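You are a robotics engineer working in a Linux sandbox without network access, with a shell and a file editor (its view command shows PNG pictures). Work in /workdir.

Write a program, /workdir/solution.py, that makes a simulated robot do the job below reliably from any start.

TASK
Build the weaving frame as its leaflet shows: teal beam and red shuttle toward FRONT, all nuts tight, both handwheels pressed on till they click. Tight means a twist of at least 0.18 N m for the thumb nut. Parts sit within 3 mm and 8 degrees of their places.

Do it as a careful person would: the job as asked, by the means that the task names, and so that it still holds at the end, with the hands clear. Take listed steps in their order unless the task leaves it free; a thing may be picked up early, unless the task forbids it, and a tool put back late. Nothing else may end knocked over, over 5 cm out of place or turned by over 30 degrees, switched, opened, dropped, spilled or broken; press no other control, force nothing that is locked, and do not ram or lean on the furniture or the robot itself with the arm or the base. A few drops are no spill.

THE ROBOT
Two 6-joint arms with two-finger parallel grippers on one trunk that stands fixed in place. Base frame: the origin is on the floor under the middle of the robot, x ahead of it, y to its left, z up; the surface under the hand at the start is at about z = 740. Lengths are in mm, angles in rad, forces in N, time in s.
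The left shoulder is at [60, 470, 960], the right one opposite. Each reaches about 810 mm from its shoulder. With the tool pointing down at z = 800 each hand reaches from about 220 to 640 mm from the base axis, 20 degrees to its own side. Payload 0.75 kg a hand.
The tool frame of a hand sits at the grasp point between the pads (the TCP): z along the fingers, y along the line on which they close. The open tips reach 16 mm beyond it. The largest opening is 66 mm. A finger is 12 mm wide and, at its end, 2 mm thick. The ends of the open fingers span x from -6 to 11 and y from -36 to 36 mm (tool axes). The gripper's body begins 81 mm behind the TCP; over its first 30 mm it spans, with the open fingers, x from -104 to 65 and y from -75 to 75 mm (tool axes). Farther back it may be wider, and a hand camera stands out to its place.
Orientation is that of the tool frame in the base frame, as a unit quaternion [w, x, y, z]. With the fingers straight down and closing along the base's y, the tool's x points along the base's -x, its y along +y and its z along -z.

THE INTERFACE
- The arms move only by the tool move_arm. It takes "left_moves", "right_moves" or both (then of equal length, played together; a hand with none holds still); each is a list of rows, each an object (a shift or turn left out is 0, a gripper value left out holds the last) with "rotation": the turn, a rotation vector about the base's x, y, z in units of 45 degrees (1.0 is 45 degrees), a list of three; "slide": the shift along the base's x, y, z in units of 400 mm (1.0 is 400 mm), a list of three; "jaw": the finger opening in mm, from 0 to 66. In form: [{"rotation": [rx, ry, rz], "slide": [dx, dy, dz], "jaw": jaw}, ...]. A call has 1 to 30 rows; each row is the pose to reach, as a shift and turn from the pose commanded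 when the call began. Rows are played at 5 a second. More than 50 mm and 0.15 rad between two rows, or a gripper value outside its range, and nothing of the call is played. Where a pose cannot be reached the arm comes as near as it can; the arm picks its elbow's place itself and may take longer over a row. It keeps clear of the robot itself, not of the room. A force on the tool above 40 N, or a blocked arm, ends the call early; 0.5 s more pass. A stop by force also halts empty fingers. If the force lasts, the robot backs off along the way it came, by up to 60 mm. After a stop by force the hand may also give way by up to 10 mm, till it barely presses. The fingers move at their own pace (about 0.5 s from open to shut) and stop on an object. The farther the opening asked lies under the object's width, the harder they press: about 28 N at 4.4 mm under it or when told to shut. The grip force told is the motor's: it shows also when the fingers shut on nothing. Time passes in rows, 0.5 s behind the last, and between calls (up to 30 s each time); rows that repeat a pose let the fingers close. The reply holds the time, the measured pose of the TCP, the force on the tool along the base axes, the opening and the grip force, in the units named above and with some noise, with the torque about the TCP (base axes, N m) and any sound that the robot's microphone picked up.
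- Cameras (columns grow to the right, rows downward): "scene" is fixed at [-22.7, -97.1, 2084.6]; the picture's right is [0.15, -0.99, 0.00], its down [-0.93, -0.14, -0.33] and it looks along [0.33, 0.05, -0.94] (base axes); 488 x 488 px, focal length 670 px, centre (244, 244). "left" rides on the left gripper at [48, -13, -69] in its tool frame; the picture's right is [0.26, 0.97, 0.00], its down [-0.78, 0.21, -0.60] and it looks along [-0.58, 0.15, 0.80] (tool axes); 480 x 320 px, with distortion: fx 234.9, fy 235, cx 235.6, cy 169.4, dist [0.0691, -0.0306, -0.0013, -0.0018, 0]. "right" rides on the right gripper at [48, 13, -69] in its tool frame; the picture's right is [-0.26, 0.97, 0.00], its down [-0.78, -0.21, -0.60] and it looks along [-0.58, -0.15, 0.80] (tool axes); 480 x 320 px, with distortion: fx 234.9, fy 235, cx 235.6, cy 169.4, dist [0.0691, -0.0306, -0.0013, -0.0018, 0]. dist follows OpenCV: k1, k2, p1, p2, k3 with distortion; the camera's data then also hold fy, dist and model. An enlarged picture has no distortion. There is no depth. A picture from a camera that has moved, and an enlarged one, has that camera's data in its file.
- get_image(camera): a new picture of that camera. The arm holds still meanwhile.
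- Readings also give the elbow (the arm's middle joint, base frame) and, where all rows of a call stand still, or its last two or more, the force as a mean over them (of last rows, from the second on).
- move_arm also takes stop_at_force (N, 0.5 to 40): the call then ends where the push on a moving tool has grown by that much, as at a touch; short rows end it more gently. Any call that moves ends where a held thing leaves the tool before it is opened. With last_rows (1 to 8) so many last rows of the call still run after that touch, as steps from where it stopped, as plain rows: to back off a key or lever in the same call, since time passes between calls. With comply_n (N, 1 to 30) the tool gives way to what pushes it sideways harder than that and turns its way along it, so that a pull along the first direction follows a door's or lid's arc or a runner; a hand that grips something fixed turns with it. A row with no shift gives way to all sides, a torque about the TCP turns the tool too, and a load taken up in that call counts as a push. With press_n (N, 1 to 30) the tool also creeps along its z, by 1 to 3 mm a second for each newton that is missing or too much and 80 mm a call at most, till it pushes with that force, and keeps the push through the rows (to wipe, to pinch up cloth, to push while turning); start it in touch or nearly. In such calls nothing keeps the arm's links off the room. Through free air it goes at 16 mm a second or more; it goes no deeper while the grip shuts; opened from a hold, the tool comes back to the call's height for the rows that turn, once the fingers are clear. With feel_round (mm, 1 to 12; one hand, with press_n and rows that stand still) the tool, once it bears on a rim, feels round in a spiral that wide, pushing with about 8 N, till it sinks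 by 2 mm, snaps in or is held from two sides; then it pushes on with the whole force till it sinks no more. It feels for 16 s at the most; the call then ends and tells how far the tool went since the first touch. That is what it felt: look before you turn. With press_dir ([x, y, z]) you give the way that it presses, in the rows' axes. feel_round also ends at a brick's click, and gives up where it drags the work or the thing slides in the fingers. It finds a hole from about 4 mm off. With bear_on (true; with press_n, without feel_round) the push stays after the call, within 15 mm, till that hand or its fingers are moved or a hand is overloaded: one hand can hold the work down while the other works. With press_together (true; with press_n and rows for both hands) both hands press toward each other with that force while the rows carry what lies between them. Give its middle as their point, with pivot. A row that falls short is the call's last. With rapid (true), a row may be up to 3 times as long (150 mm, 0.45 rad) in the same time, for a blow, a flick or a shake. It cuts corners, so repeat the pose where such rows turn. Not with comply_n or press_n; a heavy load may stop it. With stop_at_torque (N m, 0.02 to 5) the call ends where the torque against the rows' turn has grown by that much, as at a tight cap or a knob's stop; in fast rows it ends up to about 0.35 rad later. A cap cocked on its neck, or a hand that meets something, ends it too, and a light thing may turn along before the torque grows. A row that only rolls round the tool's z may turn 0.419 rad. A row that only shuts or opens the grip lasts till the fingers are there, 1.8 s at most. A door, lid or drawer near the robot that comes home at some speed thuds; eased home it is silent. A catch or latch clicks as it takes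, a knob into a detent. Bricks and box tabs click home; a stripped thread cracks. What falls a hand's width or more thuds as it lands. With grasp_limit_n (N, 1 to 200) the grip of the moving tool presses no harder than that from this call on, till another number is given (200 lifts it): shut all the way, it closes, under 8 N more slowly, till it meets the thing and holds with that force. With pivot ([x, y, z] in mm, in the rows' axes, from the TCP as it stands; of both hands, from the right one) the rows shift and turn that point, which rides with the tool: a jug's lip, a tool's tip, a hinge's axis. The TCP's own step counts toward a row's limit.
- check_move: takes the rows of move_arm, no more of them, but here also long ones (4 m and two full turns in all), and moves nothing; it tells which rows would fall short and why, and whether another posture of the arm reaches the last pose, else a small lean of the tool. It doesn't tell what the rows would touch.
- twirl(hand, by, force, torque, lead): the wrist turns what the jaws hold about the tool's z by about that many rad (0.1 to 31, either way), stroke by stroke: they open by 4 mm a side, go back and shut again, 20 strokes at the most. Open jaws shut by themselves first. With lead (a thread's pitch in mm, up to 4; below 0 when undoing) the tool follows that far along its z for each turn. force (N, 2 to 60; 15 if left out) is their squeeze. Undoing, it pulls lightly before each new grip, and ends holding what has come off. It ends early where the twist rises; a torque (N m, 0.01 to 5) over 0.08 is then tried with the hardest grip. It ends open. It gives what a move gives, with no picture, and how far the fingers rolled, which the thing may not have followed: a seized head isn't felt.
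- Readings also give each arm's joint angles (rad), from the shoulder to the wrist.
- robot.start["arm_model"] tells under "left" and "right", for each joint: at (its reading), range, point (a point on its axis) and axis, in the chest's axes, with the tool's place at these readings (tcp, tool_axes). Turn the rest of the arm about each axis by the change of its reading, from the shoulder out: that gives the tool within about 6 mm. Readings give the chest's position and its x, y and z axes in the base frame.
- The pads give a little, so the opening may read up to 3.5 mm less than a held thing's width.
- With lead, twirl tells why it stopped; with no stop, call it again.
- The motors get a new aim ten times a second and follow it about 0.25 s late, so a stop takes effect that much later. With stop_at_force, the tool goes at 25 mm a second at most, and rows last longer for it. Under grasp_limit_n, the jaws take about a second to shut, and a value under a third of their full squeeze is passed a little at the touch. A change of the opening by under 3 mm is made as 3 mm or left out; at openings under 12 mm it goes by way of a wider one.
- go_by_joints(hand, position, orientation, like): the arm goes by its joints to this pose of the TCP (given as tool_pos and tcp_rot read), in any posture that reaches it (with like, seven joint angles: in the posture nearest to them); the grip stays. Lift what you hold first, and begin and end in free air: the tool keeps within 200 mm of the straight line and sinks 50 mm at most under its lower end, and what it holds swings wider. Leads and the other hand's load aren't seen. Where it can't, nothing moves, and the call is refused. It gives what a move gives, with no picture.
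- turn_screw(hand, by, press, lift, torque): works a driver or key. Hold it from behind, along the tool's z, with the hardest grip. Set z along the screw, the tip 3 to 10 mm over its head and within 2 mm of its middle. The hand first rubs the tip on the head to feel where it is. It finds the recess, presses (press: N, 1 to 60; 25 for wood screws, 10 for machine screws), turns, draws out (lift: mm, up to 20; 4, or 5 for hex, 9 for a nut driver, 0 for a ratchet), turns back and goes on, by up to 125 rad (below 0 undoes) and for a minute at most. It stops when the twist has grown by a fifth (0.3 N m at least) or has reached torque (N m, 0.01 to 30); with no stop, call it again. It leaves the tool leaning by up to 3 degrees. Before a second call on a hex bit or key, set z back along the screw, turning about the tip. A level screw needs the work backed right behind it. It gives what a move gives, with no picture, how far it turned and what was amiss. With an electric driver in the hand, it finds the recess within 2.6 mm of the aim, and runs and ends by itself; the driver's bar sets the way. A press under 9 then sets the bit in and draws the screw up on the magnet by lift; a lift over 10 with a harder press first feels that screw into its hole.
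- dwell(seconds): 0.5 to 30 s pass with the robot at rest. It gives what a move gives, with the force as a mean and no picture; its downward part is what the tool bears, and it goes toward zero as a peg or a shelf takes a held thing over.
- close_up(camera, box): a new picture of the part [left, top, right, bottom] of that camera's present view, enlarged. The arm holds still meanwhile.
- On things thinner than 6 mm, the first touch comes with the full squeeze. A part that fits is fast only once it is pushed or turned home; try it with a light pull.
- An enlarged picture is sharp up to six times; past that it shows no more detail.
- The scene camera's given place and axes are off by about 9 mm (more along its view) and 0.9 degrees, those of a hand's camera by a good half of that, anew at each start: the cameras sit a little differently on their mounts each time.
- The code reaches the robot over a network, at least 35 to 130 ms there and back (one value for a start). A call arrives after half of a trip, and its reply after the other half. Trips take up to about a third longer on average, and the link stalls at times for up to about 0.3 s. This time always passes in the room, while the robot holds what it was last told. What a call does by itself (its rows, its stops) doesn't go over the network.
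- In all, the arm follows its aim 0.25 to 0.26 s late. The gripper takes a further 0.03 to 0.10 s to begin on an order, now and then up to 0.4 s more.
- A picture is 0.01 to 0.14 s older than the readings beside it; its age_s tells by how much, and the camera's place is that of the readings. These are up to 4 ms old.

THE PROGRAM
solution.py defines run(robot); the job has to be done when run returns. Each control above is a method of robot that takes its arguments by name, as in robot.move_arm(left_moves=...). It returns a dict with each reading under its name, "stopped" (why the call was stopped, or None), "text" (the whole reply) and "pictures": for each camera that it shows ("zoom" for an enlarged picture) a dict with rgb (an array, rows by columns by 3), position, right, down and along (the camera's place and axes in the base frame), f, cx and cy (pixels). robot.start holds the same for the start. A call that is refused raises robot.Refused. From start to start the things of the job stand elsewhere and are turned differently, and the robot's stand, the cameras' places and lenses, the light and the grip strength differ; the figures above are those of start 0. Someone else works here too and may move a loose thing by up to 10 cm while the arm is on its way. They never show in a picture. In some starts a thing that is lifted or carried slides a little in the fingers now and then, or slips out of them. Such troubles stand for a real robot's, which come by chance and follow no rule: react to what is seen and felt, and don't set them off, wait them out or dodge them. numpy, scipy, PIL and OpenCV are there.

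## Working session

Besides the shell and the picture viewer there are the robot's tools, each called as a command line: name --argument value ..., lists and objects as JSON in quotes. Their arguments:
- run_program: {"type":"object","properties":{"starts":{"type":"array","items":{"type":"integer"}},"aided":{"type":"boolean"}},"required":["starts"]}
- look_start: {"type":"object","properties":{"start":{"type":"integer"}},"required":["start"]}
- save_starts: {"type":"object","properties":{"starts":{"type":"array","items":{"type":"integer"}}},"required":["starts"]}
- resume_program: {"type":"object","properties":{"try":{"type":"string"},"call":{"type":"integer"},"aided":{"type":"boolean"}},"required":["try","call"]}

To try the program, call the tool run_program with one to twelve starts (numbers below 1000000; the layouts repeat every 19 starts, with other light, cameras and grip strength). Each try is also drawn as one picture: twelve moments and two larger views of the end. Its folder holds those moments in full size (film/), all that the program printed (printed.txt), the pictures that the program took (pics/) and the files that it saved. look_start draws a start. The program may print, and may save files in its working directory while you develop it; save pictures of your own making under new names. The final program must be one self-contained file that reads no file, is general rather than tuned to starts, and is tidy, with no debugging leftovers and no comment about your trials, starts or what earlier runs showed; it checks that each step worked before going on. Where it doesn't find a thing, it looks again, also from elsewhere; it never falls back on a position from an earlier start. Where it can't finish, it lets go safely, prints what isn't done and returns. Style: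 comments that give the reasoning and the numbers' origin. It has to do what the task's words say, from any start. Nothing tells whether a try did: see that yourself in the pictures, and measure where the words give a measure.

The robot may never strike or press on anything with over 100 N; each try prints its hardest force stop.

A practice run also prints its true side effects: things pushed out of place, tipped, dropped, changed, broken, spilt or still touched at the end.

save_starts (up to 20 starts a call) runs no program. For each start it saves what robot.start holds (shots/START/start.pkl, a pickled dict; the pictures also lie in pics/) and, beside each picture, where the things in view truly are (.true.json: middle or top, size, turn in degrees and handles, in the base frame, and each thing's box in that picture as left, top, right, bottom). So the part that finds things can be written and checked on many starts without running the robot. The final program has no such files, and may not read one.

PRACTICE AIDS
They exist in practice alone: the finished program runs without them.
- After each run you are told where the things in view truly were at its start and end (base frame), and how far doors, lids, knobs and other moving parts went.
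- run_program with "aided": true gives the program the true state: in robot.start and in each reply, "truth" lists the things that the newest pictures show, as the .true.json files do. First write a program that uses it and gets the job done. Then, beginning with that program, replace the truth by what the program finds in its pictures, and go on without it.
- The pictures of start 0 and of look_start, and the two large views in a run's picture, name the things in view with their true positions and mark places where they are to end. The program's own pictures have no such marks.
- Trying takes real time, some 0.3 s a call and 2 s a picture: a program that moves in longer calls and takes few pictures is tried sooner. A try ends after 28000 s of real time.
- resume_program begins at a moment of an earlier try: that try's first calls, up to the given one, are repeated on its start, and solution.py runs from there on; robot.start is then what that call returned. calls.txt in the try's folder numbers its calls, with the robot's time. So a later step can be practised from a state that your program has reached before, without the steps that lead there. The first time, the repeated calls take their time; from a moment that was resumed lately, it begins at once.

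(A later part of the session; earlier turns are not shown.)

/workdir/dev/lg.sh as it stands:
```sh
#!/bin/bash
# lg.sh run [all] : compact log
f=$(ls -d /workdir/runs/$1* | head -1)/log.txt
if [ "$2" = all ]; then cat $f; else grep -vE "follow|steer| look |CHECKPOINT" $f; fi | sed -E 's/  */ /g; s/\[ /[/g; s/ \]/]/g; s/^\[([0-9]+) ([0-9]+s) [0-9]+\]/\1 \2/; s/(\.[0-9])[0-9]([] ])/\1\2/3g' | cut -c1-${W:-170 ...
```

```bash
cd /workdir; W=200 dev/lg.sh 049_start39 | awk '/MOVE wheel/{f=1} f' | head -120
```

```text
1016 1493s MOVE wheel right 3.41 to [-66. -89.] lean [0. 0.26 -0.9]
1019 1504s measure wheel 1 tries 3 0.7 [-0.08 0.17 0.4 27.8 -0.0 1.2]
1019 1504s odd 0.0
1022 1508s reached [0.67 0.13 -0.8]
1023 1509s gripped 38.0 39.8
1025 1510s measure wheel 1 tries 0 0.79 [0.09 0.1 -0.2 -19.2 -0.1 4.4]
1030 1527s holding [-6.86 11.99 23.2]
1031 1527s measure wheel 1 tries 0 0.98 [0.05 0.2 -0.2 -0.4 -1.3 3.9]
1031 1527s measure base 13 tries 0 0.64 [0.68 -0.8 0.1 -0.1 -0.5 -7.5]
1034 1532s touched [-3.12 -11.75 -7.1] [9.2 1.1 -1.4]
1034 1532s pushed [] [-3.12 -11.75 -7.1] [9.2 1.1 -1.4]
1037 1533s measure wheel 1 tries 0 1.0 [-0.02 0.12 0.0 -0.8 -2.4 2.1]
1037 1533s measure base 13 tries 0 0.61 [0.13 -0.1 0.0 -0.0 -0.2 0.0]
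1044 1541s touched [-0.68 -10.96 3.4] [10.7 1.8 -3.8]
1045 1548s >> 'stopped in row 12 (right hand): it sank and bears again, or is held from two sides; the commanded pose is now the measured one' the right tool went since the first touch: [-9.3, 2.9, -1
1045 1548s felt [-0.45 -1.95 2.2] [2.9 1.5 -1.1]
1046 1552s shoved 12 [] [3.44 -6.68 -1.7] [-0.0 -0.1 -0.2] [-15.0 -5.9 2.1 -5.0 -7.1 -42.4]
1047 1556s shoved 18 [] [9.56 -10.33 0.3] [-0.0 -0.0 -0.6] [-57.3 -0.3 3.4 4.3 12.1 -40.7]
1048 1559s >> None heard: snap
1048 1559s shoved 23 ['snap'] [17.56 -10.62 3.4] [0.1 -0.1 -0.7] [-79. 5.5 11.5 13.1 -19.0 -44.4]
1049 1563s pushed ['snap'] [-14.29 79.34 4.2] [5.8 -6.8 0.4]
1066 1578s measure base 14 tries 0 -0.13 [-0.13 -0.5 -0.0 0.0 -0.0 0.6]
1066 1578s measure wheel 1 tries 12 0.0 [-0. -0. -0. -0. -0. 0.]
1066 1578s SEATED? wheel False 0.0 [0. 0. 0. 0. 0. 0.]
1069 1587s measure base 14 tries 0 0.04 [-0.19 -0.0 0. 0.0 -0.0 -1.3]
1069 1587s measure wheel 1 tries 12 0.02 [0.02 0.0 0.0 0.1 0.3 -0.4]
1069 1587s SEATED? wheel False 0.0 [0. 0. 0. 0. 0. 0.]
1071 1592s measure base 14 tries 0 0.04 [-0.43 0.9 -0.0 -0. -0.0 -0.9]
1071 1592s measure wheel 1 tries 12 0.02 [0.04 0.0 0.0 0.1 0.3 0.3]
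1071 1592s SEATED? wheel False 0.0 [0. 0. 0. 0. 0. 0.]
1073 1596s measure base 14 tries 0 0.02 [-0.03 0.3 -0. -0.0 0. 0.5]
1073 1596s measure wheel 1 tries 12 0.01 [0.02 0.0 0.0 0.0 0.0 -0.1]
1073 1596s SEATED? wheel False 0.0 [0. 0. 0. 0. 0. 0.]
1073 1596s TROUBLE the wheel does not sit in its place
1077 1601s frame 0.84 [-24.22 27.8 0.5 -1.5 2.5 39.0]
1077 1601s measure base 13 tries 0 0.87 [0.26 -0.0 0.1 -0.0 0.0 -0.1]
1079 1606s measure wheel 1 tries 6 -0.09 [-0.11 0.0 -0.0 -0.0 -0.0 -0.8]
1081 1609s measure wheel 1 tries 30 0.16 [-23.04 3.3 -4.1 -86.2 -280.7 47.6]
1081 1609s found wheel 0.72 [-26. -69.7 47.7] [0. 0. 1.] 76
1081 1609s MOVE wheel right 3.35 to [-66. -89.] lean [0. 0.5 -0.87]
1083 1613s measure wheel 1 tries 3 0.74 [1.22 0. 0.1 -11.4 -45. -11.6]
1083 1613s odd 0.0
1088 1618s reached [-0.37 1.37 -1.2]
1089 1620s gripped 38.7 39.8
1093 1630s holding [-7.36 12. 23.42]
1095 1632s >> None heard: pop
1098 1634s measure wheel 1 tries 0 0.82 [-1.63 0.7 -0.3 4.0 17.7 16.7]
1098 1634s measure base 13 tries 0 0.38 [0.05 0.4 0.0 -0.1 -0.2 5.1]
1102 1640s touched [-2.59 -12.25 -9.6] [9.1 2.2 0.1]
1102 1640s pushed [] [-2.59 -12.25 -9.6] [9.1 2.2 0.1]
1105 1642s measure wheel 1 tries 0 0.83 [-0.27 0.1 0.2 4.3 15.1 13.1]
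1105 1642s measure base 13 tries 0 0.44 [0.29 0.5 0.0 -0.1 -0.1 6.2]
1109 1647s touched [-2.63 -11.48 -8.0] [12.6 3.4 -2.8]
1109 1647s pushed [] [-2.63 -11.48 -8.0] [12.6 3.4 -2.8]
1112 1649s measure wheel 1 tries 0 0.85 [0.11 0.2 -0.1 0.1 0.5 12.0]
1112 1649s measure base 13 tries 0 0.43 [0.13 -0.2 0.0 -0.1 -0.1 -0.6]
1119 1657s touched [-1.98 -11.54 5.2] [10.6 2.3 -3.0]
1119 1657s pushed [] [-1.98 -11.54 5.2] [10.6 2.3 -3.0]
1122 1659s measure wheel 1 tries 0 0.86 [0.07 0.0 -0.1 -2.6 -8.6 9.2]
1122 1659s measure base 13 tries 0 0.38 [0.1 -0.76 0.0 -0.0 -0.2 -1.5]
1126 1665s touched [-1.25 -11.72 3.9] [11.0 2.7 -2.3]
1127 1673s >> 'stopped in row 12 (right hand): it sank and bears again, or is held from two sides; the commanded pose is now the measured one' the right tool went since the first touch: [-7.6, 0.4, -0
1127 1673s felt [-2.03 -5.12 2.7] [2.4 1.3 -0.7]
1128 1677s shoved 12 [] [10.08 -0.73 -5.2] [-0. -0.4 -0.3] [-0.9 -6.6 5.3 7.3 -31.8 -56.1]
1129 1680s >> None heard: snap
1129 1680s shoved 18 ['snap'] [15.13 -3.15 -6.0] [0.0 -0.3 -0.5] [-13.7 -9.6 4.2 -0.1 -4.2 -33.9]
1130 1684s pushed ['snap'] [-11.55 10.6 0.64] [8.1 -6.1 1.8]
1147 1699s measure base 14 tries 0 -0.04 [-0.37 0.4 0.0 -0.0 -0.0 4.5]
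1147 1699s measure wheel 1 tries 12 0.04 [0. 0.01 0. 0.0 0.1 -0.3]
1147 1699s SEATED? wheel False 0.0 [0. 0. 0. 0. 0. 0.]
1150 1707s measure base 14 tries 0 0.07 [-0.84 0.3 0. -0.0 -0.0 -2.3]
1150 1707s measure wheel 1 tries 12 0.04 [-0.04 -0.0 -0.0 0. 0.0 0.4]
1150 1707s SEATED? wheel False 0.0 [0. 0. 0. 0. 0. 0.]
1152 1713s measure base 14 tries 0 -0.04 [-0.26 0.1 0.0 0. -0.0 -2.6]
1152 1713s measure wheel 1 tries 12 0.01 [-0. -0.02 0.0 0.0 0.0 -0.0]
1152 1713s SEATED? wheel False 0.0 [0. 0. 0. 0. 0. 0.]
1154 1717s measure base 14 tries 0 0.06 [-0.73 -0.2 -0.0 0.0 -0.0 -2.5]
1154 1717s measure wheel 1 tries 12 0.08 [0.32 0.0 0.1 0.6 2.5 -2.9]
1154 1717s SEATED? wheel False 0.0 [0. 0. 0. 0. 0. 0.]
1154 1717s TROUBLE the wheel does not sit in its place
1158 1722s frame 0.77 [-15.91 -3.7 0.2 3.1 2.6 -145.9]
1158 1722s measure base 13 tries 0 0.78 [0.18 0.0 0.1 0.0 0. -1.4]
1160 1727s measure wheel 1 tries 6 -0.05 [-0.21 -0.0 -0.0 0.1 0.5 -4.2]
1162 1729s measure wheel 1 tries 18 0.4 [-24.27 -6.97 -1.1 -27.6 -107.2 -137.7]
1162 1729s found wheel 0.75 [-54.6 -82.2 47.5] [0.01 -0. 1.] 67
1162 1729s MOVE wheel right 2.77 to [66. -89.] lean [0. 0.26 -0.9]
1164 1736s measure wheel 1 tries 4 0.78 [0.39 0.1 1.0 -10.2 -0.0 1.7]
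1164 1736s odd 54.34
1169 1741s reached [-0.09 -0.38 0.0]
1170 1742s gripped 38.0 39.8
1172 1744s measure wheel 1 tries 0 0.78 [0.14 0.0 -0.4 -19.1 0.0 -5.5]
1177 1758s holding [-7.3 10. 24.12]
1178 1758s measure wheel 1 tries 0 1.0 [0.04 0.19 0.0 0.2 0.6 -6.3]
1178 1758s measure base 13 tries 0 0.45 [-0.19 0.4 0.0 -0.0 -0.2 0.5]
1180 1762s touched [-2.34 -0.68 2.6] [11.3 5.1 -1.9]
1181 1766s shoved 12 [] [8.19 -4.89 -1.5] [-0.0 -0.4 -0.1] [-5.7 -3.5 16.7 9.0 -29.0 -40.4]
1182 1769s shoved 18 [] [14.52 -7.74 -0.1] [-0.1 -0.4 -0.1] [-9.4 -3.8 21.0 11.5 -10.8 -49.4]
1183 1771s >> None right hand out of reach, approached as far as the arm can: row 7 (row 7: the arm would meet the robot's body; short by 0.0 mm and 0.0 rad)
1183 1771s shoved 23 [] [7.06 2.54 -0.1] [-0.0 -0.2 0.1] [-89.5 47.9 13.1 -1.1 45.6 97.2]
1184 1772s >> None right hand out of reach, approached as far as the arm can: row 1 (row 1: the arm would meet the robot's body; short by 0.0 mm and 0.017 rad)
1184 1772s shoved 27 [] [8.35 2.31 -2.2] [0.1 -0.2 0.1] [-89.6 47.9 13.1 -1.3 45.9 97.3]
1185 1773s >> None right hand out of reach, approached as far as the arm can: row 1 (row 1: the arm would meet the robot's body; short by 0.0 mm and 0.017 rad)
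1185 1773s shoved 27 [] [6.38 3.45 -1.4] [0.1 -0.1 0.1] [-89.6 47.8 13.1 -1.1 46.9 96.3]
1186 1774s >> None right hand out of reach, approached as far as the arm can: row 1 (row 1: the arm would meet the robot's body; short by 0.0 mm and 0.017 rad)
1186 1774s pushed [] [8.29 101.94 13.4] [8.2 3.3 -1.8]
1191 1779s measure wheel 1 tries 0 0.9 [0.12 0.07 -0.4 -44.0 -137.3 -28.7]
1191 1779s measure base 13 tries 0 0.02 [-0.37 0.0 -0. -0. -0.0 1.4]
1197 1786s TROUBLE a move was refused: row 1 steps farther than a row can; nothing moved
1201 1791s >> 'stopped in row 3 (left hand): the force on the tool passed its limit at 42 N (the readings are from after the stop); the commanded pose is now the measured one' stopped in row 3 (left h
1208 1803s frame 0.09 [42.61 -23.0 0.1 -8. 10.5 151.7]
1210 1808s frame 0.13 [-122.68 6.8 82.2 18.1 -23.9 -1396.2]
1212 1818s frame -0.01 [-32.91 21.5 0.2 50.1 -18.6 131.5]
1214 1828s frame 0.0 [-109.96 68.42 81.6 1.8 8.8 -1285.5]
1214 1828s TROUBLE the frame is not to be found
1230 1854s frame 0.18 [-111.6 61.4 82.82 -11.2 24.6 -1409.0]
1232 1860s frame 0.14 [-122.39 15.6 81.8 3.4 -19.7 -1387.7]
1234 1869s frame 0.09 [-122.15 15.8 78.9 12.6 -1.5 -1392.0]
1236 1880s frame 0.08 [-121.5 12.27 82.9 16.7 14.5 -1321.7]
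1236 1880s TROUBLE the frame is not to be found
1240 1896s frame 0.21 [-109.88 70.0 81.8 5.8 29.8 -1399.4]
```

View /workdir/runs/049_start39/film.png

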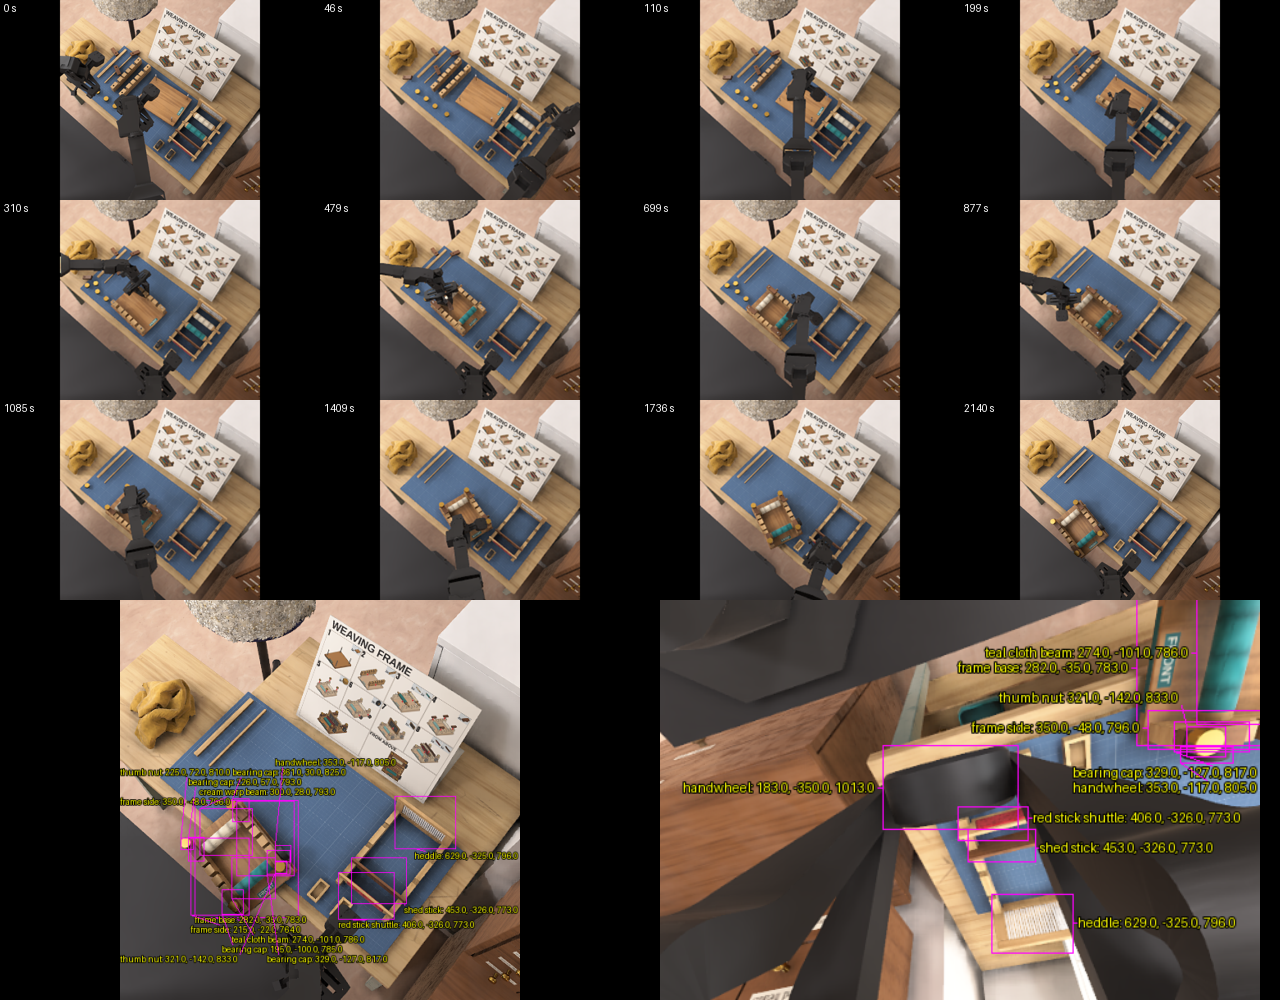

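```bash
cd /workdir; grep -l press_together dev/*.py dev/src_bak1/* 2>/dev/null; for s in 38 40 41 45 53 56; do echo == $s; W=150 dev/lg.sh 049_start$s | awk '/MOVE wheel/{f=1} /MOVE heddle/{f=0} f' | grep -E "MOVE|holding|touched|felt|shoved|pushed|TROUBLE|PLAN|frame " | sed -E 's/ \[[^]]*\] (\[[^]]*\])$/ \1/' | head -70 | cut -d' ' -f3-; done
```

```text
== 38
MOVE wheel right 4.17 to [-66. -89.] lean [0. 0.26 -0.9]
holding [-0.33 4.79 24.0]
touched [-6.09 -9.7 0.1]
pushed [] [-6.09 -9.7 0.1]
touched [-5.1 -5.2 -0.3]
pushed [] [-5.1 -5.2 -0.3]
touched [-6.1 -10.4 -1.7]
felt [0.2 2. -2.4]
pushed [] [0.2 2. -2.4]
touched [-5.3 -9.1 1.5]
pushed [] [-5.3 -9.1 1.5]
touched [-6.0 -9.1 -0.4]
pushed [] [-6.0 -9.1 -0.4]
TROUBLE the wheel does not click on its stub
frame 0.96 [-0.18 -0.2 -0.1 -0.0 -4.3 -7.4]
MOVE wheel right 4.54 to [-66. -89.] lean [0. 0.26 -0.9]
holding [-2.71 4.8 26.42]
touched [-6.7 -11.6 5.2]
shoved 12 [] [-10.14 -0.01 7.6] [2.4 3.7 -0.7 -9.2 19.2 25.7]
shoved 18 ['snap'] [-14.75 -4.67 0.1] [13.0 10.5 1.1 10.0 1.6 14.5]
pushed ['snap'] [-5.4 10.2 -1.5]
TROUBLE the wheel does not sit in its place
frame 1.03 [6.85 5.9 0.1 0.3 6.7 -74.]
MOVE wheel right 4.19 to [66. -89.] lean [0. 0.26 -0.9]
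holding [-10.78 15.12 27.8]
touched [-5.0 -5.5 -4.7]
shoved 12 [] [-13.32 -6.56 -0.9] [0.3 1.0 0.8 -10.5 9.4 2.5]
shoved 18 ['snap'] [-18.61 -7.42 -0.7] [8.2 -0.7 -0.7 -2.8 -6.9 1.2]
pushed ['snap'] [-6.1 3.4 -4.3]
MOVE wheel left 4.93 to [-66. -89.] lean [0. 0.26 -0.9]
holding [-3.22 -8.02 23.9]
touched [-7.1 7.4 4.5]
felt [-0.6 0.7 -0.6]
shoved 12 [] [-12.85 9.73 3.5] [-1.7 -1.8 -0.3 26.5 3.5 -27.7]
shoved 18 ['snap'] [-19.24 11.15 5.1] [0.3 -1.8 0.0 3.1 0.8 -22.2]
pushed ['snap'] [-5.6 -0.6 -1.1]
== 40
MOVE wheel right 2.88 to [-66. -89.] lean [0. 0.26 -0.9]
holding [-7.07 10.17 25.0]
touched [-3.8 -10.1 5.2]
shoved 12 ['snap'] [-2.44 -15.98 1.0] [0.8 1.0 0.9 -26.2 20.4 -7.1]
pushed ['snap'] [-0.7 -8.2 -1.2]
MOVE wheel right 3.09 to [66. -89.] lean [0. 0.26 -0.9]
holding [-6.37 9.86 25.0]
touched [-6.5 -9.0 4.4]
shoved 12 [] [-2.84 -13.79 7.7] [1.7 -0.8 -0.6 -21.9 19.8 -14.0]
shoved 18 ['snap'] [-2.9 -20.19 7.16] [1.2 1.6 -0.9 -9.8 3.4 -13.6]
pushed ['snap'] [1.0 -9.4 -6.7]
== 41
MOVE wheel right 3.58 to [66. -89.] lean [0. 0.5 -0.87]
holding [-9.5 12.09 24.89]
touched [-7.0 -7.0 -0.6]
pushed [] [-7.0 -7.0 -0.6]
touched [-6.4 -7.3 4.6]
felt [0.5 1.2 1.9]
shoved 12 [] [-5.47 -13.92 6.9] [0.6 -2.3 0.0 -17.0 18.6 -7.2]
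shoved 18 ['snap'] [-4.25 -18.84 5.6] [0.7 -0.6 0.1 -3.6 0.3 -16.5]
pushed ['snap'] [-3.4 -7.3 -5.0]
MOVE wheel right 4.03 to [-66. -89.] lean [0. 0.26 -0.9]
TROUBLE something unknown lies on the mat
frame 0.72 [0.13 0.2 0.1 -1.7 2.7 -3.8]
MOVE wheel right 3.89 to [-66. -89.] lean [0. 0.5 -0.87]
holding [-8.8 12.08 24.7]
touched [-5.4 -7.3 4.8]
felt [-1.0 -3.0 0.4]
shoved 12 ['snap'] [-5.69 -15.81 2.8] [0.6 -0.9 -0.0 -19.7 10.7 9.6]
pushed ['snap'] [-2.01 -6.4 0.1]
== 45
MOVE wheel right 14.31 to [46.14 -252.1 8.0] lean [0. 0.7 -0.7]
MOVE wheel right 9.92 to [-65.2 -21.28 23.9] lean [0. 0.9 -0.2]
MOVE wheel left 7.3 to [-139.23 218.38 8.0] lean [0. 0.9 -0.2]
MOVE wheel left 4.48 to [66. -89.] lean [0. 0.71 -0.7]
holding [-6.19 -11.68 24.1]
touched [-2.6 8.7 -1.1]
felt [0.4 0.5 0.6]
shoved 12 ['snap'] [-0.55 13.81 6.5] [0.8 0.4 0.1 -10.6 22.2 40.5]
pushed ['snap'] [4.0 6.2 3.2]
MOVE wheel right 14.49 to [46.14 -252.1 8.0] lean [0. 0.7 -0.7]
MOVE wheel right 9.85 to [-65.8 -21.4 24.43] lean [0. 0.9 -0.2]
MOVE wheel left 7.13 to [67.18 128.0 8.0] lean [0. 0.9 -0.2]
MOVE wheel left 4.43 to [-66. -89.] lean [0. 0.71 -0.7]
holding [-8.25 -9.86 25.8]
touched [-6.4 9.7 4.3]
shoved 12 [] [-0.41 12.4 -0.33] [1.2 -0.2 -1.8 12.9 -4.8 19.0]
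shoved 18 ['snap'] [2.43 18.82 0.0] [0.5 -1.3 -2.0 0.7 -0.0 33.8]
pushed ['snap'] [9.2 5.0 -2.8]
== 53
MOVE wheel right 3.97 to [-66. -89.] lean [0. 0.5 -0.87]
holding [-4.2 4.61 26.18]
touched [0.9 -3.4 6.7]
shoved 12 ['snap'] [-2.33 -9.51 4.8] [2.4 4.5 -2.3 -17.4 5.3 11.1]
pushed ['snap'] [-10.4 -18.9 1.1]
MOVE wheel right 3.74 to [66. -89.] lean [0. 0.5 -0.87]
holding [-9.3 6.11 26.36]
touched [-1.7 -4.2 2.2]
pushed [] [-1.7 -4.2 2.2]
touched [-1.2 -5.9 4.3]
pushed [] [-1.2 -5.9 4.3]
touched [0.3 -1.8 2.1]
pushed [] [0.3 -1.8 2.1]
touched [-11.3 -15.5 4.3]
pushed [] [-11.3 -15.5 4.3]
touched [-6.0 -8.5 6.1]
pushed [] [-6.0 -8.5 6.1]
TROUBLE the wheel does not click on its stub
frame 0.86 [0.82 0.3 0.8 2.1 -2.3 -0.0]
MOVE wheel right 4.6 to [66. -89.] lean [0. 0.5 -0.87]
holding [-9.6 6.71 26.16]
touched [-12.1 -19.4 5.9]
pushed [] [-12.1 -19.4 5.9]
touched [-8.2 -10.9 0.1]
pushed [] [-8.2 -10.9 0.1]
touched [-11.7 -18.3 3.2]
pushed [] [-11.7 -18.3 3.2]
touched [-7.2 -7.3 1.1]
pushed [] [-7.2 -7.3 1.1]
touched [-11.6 -19.2 4.8]
pushed [] [-11.6 -19.2 4.8]
TROUBLE the wheel does not click on its stub
frame 0.84 [2.05 0.6 0.6 0.9 -3.2 -6.3]
MOVE wheel right 4.61 to [66. -89.] lean [0. 0.5 -0.87]
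holding [-10. 6.61 26.56]
touched [-1.7 -6.6 1.2]
shoved 12 ['snap'] [-1.21 0.29 4.4] [2.5 0.3 -1.1 -2.4 -5.0 -0.4]
holding [-16.19 10.4 24.84]
pushed ['snap'] [-0.2 -0.1 1.6]
PLAN [(-40, -4, -33)] [] 6.81
frame 0.73 [-0.29 0.3 0.8 -11.6 3.9 5.7]
== 56
MOVE wheel right 4.91 to [66. -89.] lean [0. 0.26 -0.9]
holding [-4.59 6.23 20.8]
touched [-4.8 -6.4 4.1]
shoved 12 ['snap'] [-8.42 -13.29 -0.4] [2.0 1.0 0.4 -14.4 16.3 5.0]
pushed ['snap'] [-4.2 -6.2 -2.0]
TROUBLE the wheel does not sit in its place
frame 0.87 [-2.49 14.2 0.2 -1.9 0.9 114.0]
MOVE wheel right 4.12 to [66. -89.] lean [0. 0.5 -0.87]
holding [-4.99 10.73 23.9]
touched [-0.2 -7.2 -5.2]
pushed [] [-0.2 -7.2 -5.2]
touched [-12.2 -4.0 -5.5]
felt [-0.9 -0.6 -0.9]
pushed [] [-0.9 -0.6 -0.9]
touched [1.3 -7.5 2.2]
felt [-0.7 -2.5 1.3]
pushed [] [-0.7 -2.5 1.3]
touched [-3.7 -6.3 0.0]
pushed [] [-3.7 -6.3 0.0]
touched [-2.8 -7.6 -4.1]
felt [-1. -2.4 0.7]
shoved 12 [] [-9.42 -15.29 0.9] [1.5 -7.7 1.5 -15.5 22.6 9.1]
shoved 18 ['snap'] [-10.73 -19.48 0.1] [4.1 -5.7 2.4 4.4 -0.5 -4.8]
pushed ['snap'] [-4.5 -6.0 -5.6]
TROUBLE the wheel does not sit in its place
frame 0.85 [2.13 -7.5 -0.0 -1.5 3.0 -3.6]
MOVE wheel right 4.77 to [66. -89.] lean [0. 0.5 -0.87]
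holding [-6.28 11.53 24.3]
touched [0.0 -5.3 -4.4]
pushed [] [0.0 -5.3 -4.4]
touched [-3.2 -7.1 -5.9]
pushed [] [-3.2 -7.1 -5.9]
touched [0.2 -6.2 -4.5]
felt [-11.8 -9.7 3.0]
pushed [] [-11.8 -9.7 3.0]
touched [-3.1 -6.9 -2.6]
felt [-0.7 -2.1 1.7]
pushed [] [-0.7 -2.1 1.7]
touched [-5.8 -3.9 -0.8]
felt [-0.9 -1.9 4.5]
pushed [] [-0.9 -1.9 4.5]
TROUBLE the wheel does not click on its stub
frame 0.85 [-1.75 -6. 0.1 0.7 3.9 -37.5]
MOVE wheel right 4.46 to [66. -89.] lean [0. 0.5 -0.87]
TROUBLE no free way for the right arm
frame 0.79 [1.84 -0.7 0.2 -5.9 4.8 2.2]
MOVE wheel right 4.68 to [66. -89.] lean [0. 0.5 -0.87]
TROUBLE no free way for the right arm
frame 0.81 [-2.04 0.1 0.2 -4.6 7.4 -1.1]
MOVE wheel right 5.46 to [66. -89.] lean [0. 0.5 -0.87]
TROUBLE no free way for the right arm
frame 0.83 [1.35 -0.7 0.6 -4.9 4.6 1.2]
MOVE wheel right 5.57 to [66. -89.] lean [0. 0.5 -0.87]
TROUBLE no free way for the right arm
frame 0.81 [-0.01 -0.4 0.1 -7. 6.4 1.]
MOVE wheel right 6.18 to [66. -89.] lean [0. 0.5 -0.87]
TROUBLE no free way for the right arm
```

```bash
cd /workdir; for s in 38 53 56; do echo == $s; W=170 dev/lg.sh 049_start$s | awk '/MOVE wheel/{f=1} /MOVE heddle/{f=0} f' | grep -E "MOVE|touched|felt|shoved|>>|SEATED|TROUBLE|measure base" | head -48 | cut -d' ' -f1,3- | sed -E 's/; the commanded pose is now the measured one//; s/stopped in row//' | cut -c1-140; done
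```

```text
== 38
1043 MOVE wheel right 4.17 to [-66. -89.] lean [0. 0.26 -0.9]
1061 measure base 13 tries 0 0.71 [0.67 -0.0 -0.0 -0.0 -0.4 2.2]
1066 touched [-7.55 -12.5 11.1] [-6.09 -9.7 0.1]
1070 measure base 13 tries 0 0.62 [-0.4 -0.06 0.0 0.0 0.0 2.0]
1077 touched [-4.34 -12.16 6.7] [-5.1 -5.2 -0.3]
1081 measure base 13 tries 0 0.66 [0.06 -0.1 0.0 0.0 0.0 -3.1]
1085 touched [-1.36 -10.64 3.6] [-6.1 -10.4 -1.7]
1086 >> ' 12 (right hand): it sank and bears again, or is held from two sides' the right tool went since t
1086 felt [-1.72 0.29 8.2] [0.2 2. -2.4]
1088 measure base 13 tries 0 0.59 [0.67 0.4 0.0 0.0 0.1 -0.3]
1095 touched [-7.15 -12.32 -1.3] [-5.3 -9.1 1.5]
1099 measure base 13 tries 0 0.67 [-0.06 -0.4 0.0 0.0 0.0 -5.2]
1102 touched [-4.76 -12.21 10.5] [-6.0 -9.1 -0.4]
1102 TROUBLE the wheel does not click on its stub
1134 measure base 13 tries 0 0.96 [-0.21 -0.0 -0.1 -0.3 -0.1 1.2]
1134 MOVE wheel right 4.54 to [-66. -89.] lean [0. 0.26 -0.9]
1142 measure base 13 tries 0 0.63 [0.96 -0.8 -0.0 0.0 -0.0 -3.6]
1144 touched [-1.26 -1.58 -0.4] [-6.7 -11.6 5.2]
1145 shoved 12 [] [-10.14 -0.01 7.6] [-0.1 0.1 -0.1] [2.4 3.7 -0.7 -9.2 19.2 25.7]
1146 >> None heard: snap
1146 shoved 18 ['snap'] [-14.75 -4.67 0.1] [-0.1 0.3 -0.5] [13.0 10.5 1.1 10.0 1.6 14.5]
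1163 measure base 14 tries 0 -0.02 [1.46 3.0 0.0 0.1 0.0 9.7]
1163 SEATED? wheel False 0.0 [0. 0. 0. 0. 0. 0.]
1169 measure base 14 tries 0 0.03 [0.28 0.7 0.0 -0.0 0.0 -3.9]
1169 SEATED? wheel False 0.0 [0. 0. 0. 0. 0. 0.]
1171 measure base 14 tries 0 0.14 [0.24 0.6 -0.0 0.0 0.0 2.6]
1171 SEATED? wheel False 0.0 [0. 0. 0. 0. 0. 0.]
1173 measure base 14 tries 0 0.08 [0.42 1.0 0.0 0.0 -0.0 2.2]
1173 SEATED? wheel False 0.0 [0. 0. 0. 0. 0. 0.]
1173 TROUBLE the wheel does not sit in its place
1177 measure base 13 tries 0 0.99 [0.25 -0.0 -0.0 0.1 0.3 1.6]
1181 MOVE wheel right 4.19 to [66. -89.] lean [0. 0.26 -0.9]
1199 measure base 13 tries 0 0.6 [1.03 0.02 0.0 -0.0 0.2 8.3]
1206 touched [-0.53 -2.68 2.6] [-5.0 -5.5 -4.7]
1207 shoved 12 [] [-13.32 -6.56 -0.9] [-0.1 0.3 -0.2] [0.3 1.0 0.8 -10.5 9.4 2.5]
1208 >> None heard: snap
1208 shoved 18 ['snap'] [-18.61 -7.42 -0.7] [-0.1 0.4 -0.2] [8.2 -0.7 -0.7 -2.8 -6.9 1.2]
1218 measure base 14 tries 0 0.77 [1.97 -1.8 -0.0 -0.2 0.1 -1.9]
1218 SEATED? wheel True 1.03 [-0.79 0.0 0.2 -0.1 -2.7 7.0]
1218 MOVE wheel left 4.93 to [-66. -89.] lean [0. 0.26 -0.9]
1236 >> None heard: pop
1238 measure base 14 tries 0 0.69 [0.33 0.8 -0.2 -0.4 0.0 -1.2]
1240 touched [2.58 -12.8 0.12] [-7.1 7.4 4.5]
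1241 >> ' 12 (left hand): it sank and bears again, or is held from two sides' the left tool went since the
1241 felt [1.67 -2.6 2.63] [-0.6 0.7 -0.6]
1242 shoved 12 [] [-12.85 9.73 3.5] [0.0 0.0 0.2] [-1.7 -1.8 -0.3 26.5 3.5 -27.7]
1243 >> None heard: snap
1243 shoved 18 ['snap'] [-19.24 11.15 5.1] [0.0 -0.1 0.2] [0.3 -1.8 0.0 3.1 0.8 -22.2]
== 53
1183 MOVE wheel right 3.97 to [-66. -89.] lean [0. 0.5 -0.87]
1200 measure base 13 tries 0 0.42 [0.52 1.0 0.0 -0.1 0.2 -7.4]
1202 touched [1.68 -0.06 -1.0] [0.9 -3.4 6.7]
1203 >> None heard: snap
1203 shoved 12 ['snap'] [-2.33 -9.51 4.8] [-0.3 0.1 0.2] [2.4 4.5 -2.3 -17.4 5.3 11.1]
1210 measure base 14 tries 0 0.63 [0.6 -0.38 0.0 -0.0 0.1 -1.7]
1210 SEATED? wheel True 0.15 [0.01 -0.0 -0.0 -0.7 0.3 2.8]
1210 MOVE wheel right 3.74 to [66. -89.] lean [0. 0.5 -0.87]
1226 measure base 14 tries 0 0.36 [0.01 -0.5 -0.0 0.2 -0.0 -0.6]
1233 touched [1.37 -11.7 -9.06] [-1.7 -4.2 2.2]
1237 measure base 14 tries 0 0.36 [0.32 -0.6 -0.0 0.2 0. -0.7]
1243 touched [1.08 -11.77 -14.0] [-1.2 -5.9 4.3]
1246 measure base 14 tries 0 0.37 [0.19 -0.7 -0.0 0.2 -0.0 -0.7]
1252 touched [3.02 -11.14 -13.4] [0.3 -1.8 2.1]
1255 measure base 14 tries 0 0.34 [0.33 -0.8 -0.0 0.1 -0.0 -1.3]
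1258 >> None right hand out of reach, approached as far as the arm can: row 11 (row 11: joint 2 at its end (1 is at the shoulder); short by 
1258 touched [2.47 -1.69 34.4] [-11.3 -15.5 4.3]
1262 measure base 14 tries 0 0.48 [1.08 -0.9 -0.0 0.2 0.1 -4.7]
1265 touched [3.06 -11.03 8.0] [-6.0 -8.5 6.1]
1265 TROUBLE the wheel does not click on its stub
1288 measure base 14 tries 0 0.85 [-0.07 -0.0 0.3 0.0 -0.0 -0.0]
1288 MOVE wheel right 4.6 to [66. -89.] lean [0. 0.5 -0.87]
1297 measure base 14 tries 0 0.42 [-0.89 -0.2 -0.0 0.1 0.0 0.6]
1302 touched [1.92 -11.12 8.4] [-12.1 -19.4 5.9]
1305 measure base 14 tries 0 0.44 [0.06 -0.3 -0.0 0.1 0.0 5.2]
1308 touched [2.48 -11.14 6.8] [-8.2 -10.9 0.1]
1311 measure base 14 tries 0 0.44 [0.12 -0.0 -0.0 0.1 0.0 -0.1]
1314 touched [1.71 -10.9 9.26] [-11.7 -18.3 3.2]
1317 measure base 14 tries 0 0.45 [0.31 -0.0 -0.0 0.0 0.0 0.9]
1321 touched [1.26 -10.97 7.4] [-7.2 -7.3 1.1]
1324 measure base 14 tries 0 0.39 [0.18 -0.0 -0.0 0.1 0.0 -0.7]
1332 touched [1.17 -11.18 7.2] [-11.6 -19.2 4.8]
1332 TROUBLE the wheel does not click on its stub
1346 measure base 14 tries 0 0.85 [-0.05 -0.0 0.3 0.0 -0.1 0.1]
1346 MOVE wheel right 4.61 to [66. -89.] lean [0. 0.5 -0.87]
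1355 measure base 14 tries 0 0.4 [-1.11 -0.42 -0.1 0.2 0.0 1.4]
1358 touched [1.07 -5.14 -1.1] [-1.7 -6.6 1.2]
1359 >> ' 5 (right hand): the force on the tool passed its limit at 40 N (the readings are from after the stop); the commanded pose is now t
1359 shoved 12 ['snap'] [-1.21 0.29 4.4] [-0.1 0.0 -0.2] [2.5 0.3 -1.1 -2.4 -5.0 -0.4]
1365 measure base 15 tries 0 0.51 [0.14 -0.8 0.0 0.0 0.2 -0.2]
1365 SEATED? wheel True 0.88 [0.44 -0.1 -0.4 10.8 -4.7 10.4]
1370 measure base 15 tries 0 0.49 [0.85 0.3 -0.0 -0.0 -0.0 -1.8]
1397 measure base 15 tries 6 0.63 [-1.06 1.7 0.0 -0.0 0.0 -9.2]
1399 measure base 15 tries 0 0.79 [-0.09 0.1 0.1 -0.1 0.1 -1.8]
== 56
1024 MOVE wheel right 4.91 to [66. -89.] lean [0. 0.26 -0.9]
1040 measure base 13 tries 0 0.63 [0.35 -0.1 -0.1 0.3 0.0 -3.4]
1043 touched [0.05 -0.59 -0.1] [-4.8 -6.4 4.1]
1044 >> None heard: snap
1044 shoved 12 ['snap'] [-8.42 -13.29 -0.4] [-0.3 0.2 0.0] [2.0 1.0 0.4 -14.4 16.3 5.0]
1062 measure base 14 tries 0 0.16 [-1.27 0.3 0.0 0.0 -0. -4.2]
1062 SEATED? wheel False 0.0 [0. 0. 0. 0. 0. 0.]
1066 measure base 14 tries 0 0.08 [-0.55 0.4 0.0 -0.0 -0.0 -4.8]
1066 SEATED? wheel False 0.0 [0. 0. 0. 0. 0. 0.]
1068 measure base 14 tries 0 0.08 [-0.3 -0.16 0. 0.0 -0.0 -1.7]
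1068 SEATED? wheel False 0.0 [0. 0. 0. 0. 0. 0.]
1070 measure base 14 tries 0 0.07 [-0.3 -0.1 -0. 0.01 -0.0 -2.0]
1070 SEATED? wheel False 0.0 [0. 0. 0. 0. 0. 0.]
1070 TROUBLE the wheel does not sit in its place
1074 measure base 13 tries 0 0.87 [0.04 0.0 0.0 -0. 0.1 0.0]
1078 MOVE wheel right 4.12 to [66. -89.] lean [0. 0.5 -0.87]
1092 >> None heard: pop
1095 measure base 13 tries 0 0.06 [-0.66 0.0 0.0 -0.0 0. -3.2]
1104 touched [-6.73 -10.83 1.8] [-0.2 -7.2 -5.2]
1108 measure base 13 tries 0 0.08 [-0.74 0.2 0.0 0. 0.0 -0.9]
1117 touched [1.82 -17. -0.77] [-12.2 -4.0 -5.5]
1118 >> ' 12 (right hand): it sank and bears again, or is held from two sides' the right tool went since t
1118 felt [2.55 -12.08 0.8] [-0.9 -0.6 -0.9]
1120 measure base 13 tries 0 0.07 [1.16 -1.6 -0.1 0.2 0.0 6.0]
1129 touched [0.75 -18.21 0.0] [1.3 -7.5 2.2]
1130 >> ' 12 (right hand): it sank and bears again, or is held from two sides' the right tool went since t
1130 felt [2.54 -8.75 -0.0] [-0.7 -2.5 1.3]
1132 measure base 13 tries 0 0.11 [1.45 -1.4 -0.0 0.1 0.0 3.3]
1139 touched [1.9 -8.45 1.43] [-3.7 -6.3 0.0]
1142 measure base 13 tries 0 0.12 [1.57 -1.8 -0.1 0.3 0.1 1.4]
1148 touched [0.6 -18.86 -0.26] [-2.8 -7.6 -4.1]
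1149 >> ' 12 (right hand): it sank and bears again, or is held from two sides' the right tool went since t
1149 felt [4.6 -7.17 -0.56] [-1. -2.4 0.7]
1150 shoved 12 [] [-9.42 -15.29 0.9] [-0.1 0.1 0.1] [1.5 -7.7 1.5 -15.5 22.6 9.1]
1151 >> None heard: snap
1151 shoved 18 ['snap'] [-10.73 -19.48 0.1] [-0.3 0.3 0.1] [4.1 -5.7 2.4 4.4 -0.5 -4.8]
1168 measure base 14 tries 0 0.19 [2.19 -2.9 -0.0 0.2 0.0 4.0]
1168 SEATED? wheel True 8.52 [1.4 -7.88 -1.5 16.7 -9.1 -1.3]
1172 measure base 14 tries 0 0.12 [0.76 -0.1 0. 0.0 0.0 -3.3]
1172 SEATED? wheel False 0.0 [0. 0. 0. 0. 0. 0.]
1174 measure base 14 tries 0 0.11 [0.8 -4.18 0.0 0.1 0.0 -2.1]
1174 SEATED? wheel False 0.0 [0. 0. 0. 0. 0. 0.]
1176 measure base 14 tries 0 0.11 [-0.07 -0.7 -0. 0.0 0. -1.1]
1176 SEATED? wheel True 7.85 [0.72 -7.0 1.2 26.2 -14.3 3.5]
1176 TROUBLE the wheel does not sit in its place
1180 measure base 13 tries 0 0.85 [0.09 0.1 -0.0 0. 0.3 0.2]
1182 MOVE wheel right 4.77 to [66. -89.] lean [0. 0.5 -0.87]
1195 >> None heard: pop
```

```bash
cd /workdir; W=170 dev/lg.sh 049_start43 | awk '/MOVE side/{f=1} f' | head -60 | cut -d' ' -f1,3- | cut -c1-150
```

```text
44 MOVE side left 2.16 to [0. 70.] lean [0.26 0. -0.9]
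48 measure side 1 tries 0 0.85 [0.22 0.1 0.0 0.6 -3.2 -0.1]
48 odd 197.14
52 reached [-0.89 -0.21 -0.7]
53 gripped 19.2 20
55 measure side 1 tries 0 1.03 [0.51 -0.1 1.1 -25.9 -2.7 0.1]
57 measure base 1 tries 0 1.03 [-0.09 0.1 -0.0 0.0 -0.0 -1.0]
57 measure side 1 tries 0 1.03 [-0.17 -0.1 -0.3 -24.9 3.7 -1.1]
57 peck 0 height 86.79 False [0.28 0.5 -86.7 -0.4 -0.6 1.7]
64 lowered 60.56 of 61.5 owed 0 [0.71 -0.4 -60.5 -11.7 -3.1 -3.0] [-2.7 2.4 -0.2]
65 measure base 1 tries 0 1.0 [0.09 -0.18 0.1 -0.2 -0.0 0.8]
65 measure side 1 tries 0 0.98 [0.24 -0.0 0.1 -23.6 -6.4 -4.1]
65 peck 1 height 60.9 False [0.42 -0.81 -60.9 -10.7 3.7 -0.0]
69 lowered 0.15 of 0 owed 0.54 [0.3 -0.5 -0.1 3.7 -0.8 -3.4] [-2.1 2.1 1.3]
70 measure base 1 tries 0 1.03 [0.52 0.1 -0. -0.0 -0.0 1.4]
70 measure side 1 tries 0 0.79 [0.22 -0.0 0.2 -20.0 -6.4 -2.7]
70 peck 2 height 0.45 False [0.48 -0.5 -0.4 1.9 4.0 -3.3]
73 measure base 1 tries 0 1.0 [-0.63 0.04 -0.1 0.2 0.0 -0.8]
73 measure side 1 tries 0 0.9 [-0.06 0.36 -0.1 -6.0 -2.8 2.5]
73 SEATED? side True 0.95 [-0.06 0.3 -0.1 -6.0 -2.8 2.5]
73 MOVE side left 4.74 to [0. -70.] lean [0.71 0. -0.7]
75 measure side 1 tries 0 1.08 [0.18 -0.2 -0.2 -8.2 -1.4 0.4]
75 odd 0.0
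79 reached [1.04 0.19 -0.5]
80 gripped 19.4 20
82 measure side 1 tries 0 0.83 [0.35 1.2 0.3 14.9 -0.3 5.0]
84 measure base 2 tries 0 0.46 [-0.3 0.25 0. -0. -0.0 0.9]
84 measure side 1 tries 0 0.76 [-0.76 0.1 -0.4 -7.2 16.1 0.0]
84 peck 0 height 80.95 True [0.77 -2.3 -80.9 18.9 -23.5 -5.7]
95 lowered 61.53 of 61.5 owed 4.5 [1.33 0.1 -61.5 -10.7 -7.8 2.1] [-2.4 5.5 -0.6]
96 measure base 2 tries 0 0.37 [0.12 0.1 0.0 0.0 0. -0.7]
96 measure side 1 tries 0 0.76 [-0.27 0.0 -0.3 -6.2 7.7 -4.0]
96 peck 1 height 61.21 False [1.2 0.18 -61.2 -9.0 -16.5 7.5]
109 lowered 0.5 of 0 owed 11.9 [-0.34 0.47 -0.5 -1.0 9.4 1.1] [-0.0 1.7 5.9]
110 measure base 2 tries 0 0.69 [0.28 -0.0 -0.0 0.0 -0.0 1.2]
110 measure side 1 tries 1 0.74 [1.56 0.1 -0.2 -12.2 -22.2 10.5]
110 peck 2 height 0.16 True [-1.52 -0.1 -0.1 6.9 30.3 -13.7]
112 >> 'stopped in row 5 (left hand): the arm was blocked; the commanded pose is now the measured one' stopped in row 5 (left hand): the arm was block
115 >> 'stopped in row 3 (left hand): the arm was blocked; the commanded pose is now the measured one' stopped in row 3 (left hand): the arm was block
116 TROUBLE the left arm does not get the side over its place
135 >> 'stopped in row 4 (left hand): the arm was blocked; the commanded pose is now the measured one' stopped in row 4 (left hand): the arm was block
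135 travel [0.46 1.6 -1.41 -0.7 -0.3 -2.4]
139 frame -0.0 [32.03 37.01 -0.0 -21.3 -2.8 0.5]
141 frame -0.02 [41.12 36.7 -0.9 -15.4 17.5 -4.0]
143 frame -0.02 [41.16 36.8 -0.0 13.2 4.1 -2.3]
145 frame 0.08 [41.03 455.7 45.5 0.5 8.8 1574.0]
145 TROUBLE the frame is not to be found
150 frame 0.02 [41.16 36.0 -0.0 -12. -1.1 13.3]
152 frame -0.01 [24.1 -12.21 0.7 -24.2 -11.1 4.8]
154 frame -0.02 [41.12 36.6 -0.1 5.2 8.2 -1.5]
156 frame 0.17 [19.47 447.8 44.7 -8.9 9.0 -1575.6]
156 TROUBLE the frame is not to be found
167 frame 0.03 [41.3 36.78 -0.2 -19.8 -2.2 6.1]
169 frame -0.01 [31.78 36.4 -0.1 -23.2 -10.1 2.1]
171 frame -0.04 [33.7 -12.76 -0.4 -15.3 -8.5 14.2]
173 frame 0.21 [41.8 445.69 45.2 -2.8 3.6 -1444.2]
173 TROUBLE the frame is not to be found
177 frame 0.01 [33.32 36.1 -0.4 -15.0 9.7 14.3]
179 frame -0.02 [41.08 34.8 -0.4 6.0 10.5 0.6]
181 frame -0.02 [41.13 36.6 -0.2 6.8 8.3 -1.6]
```

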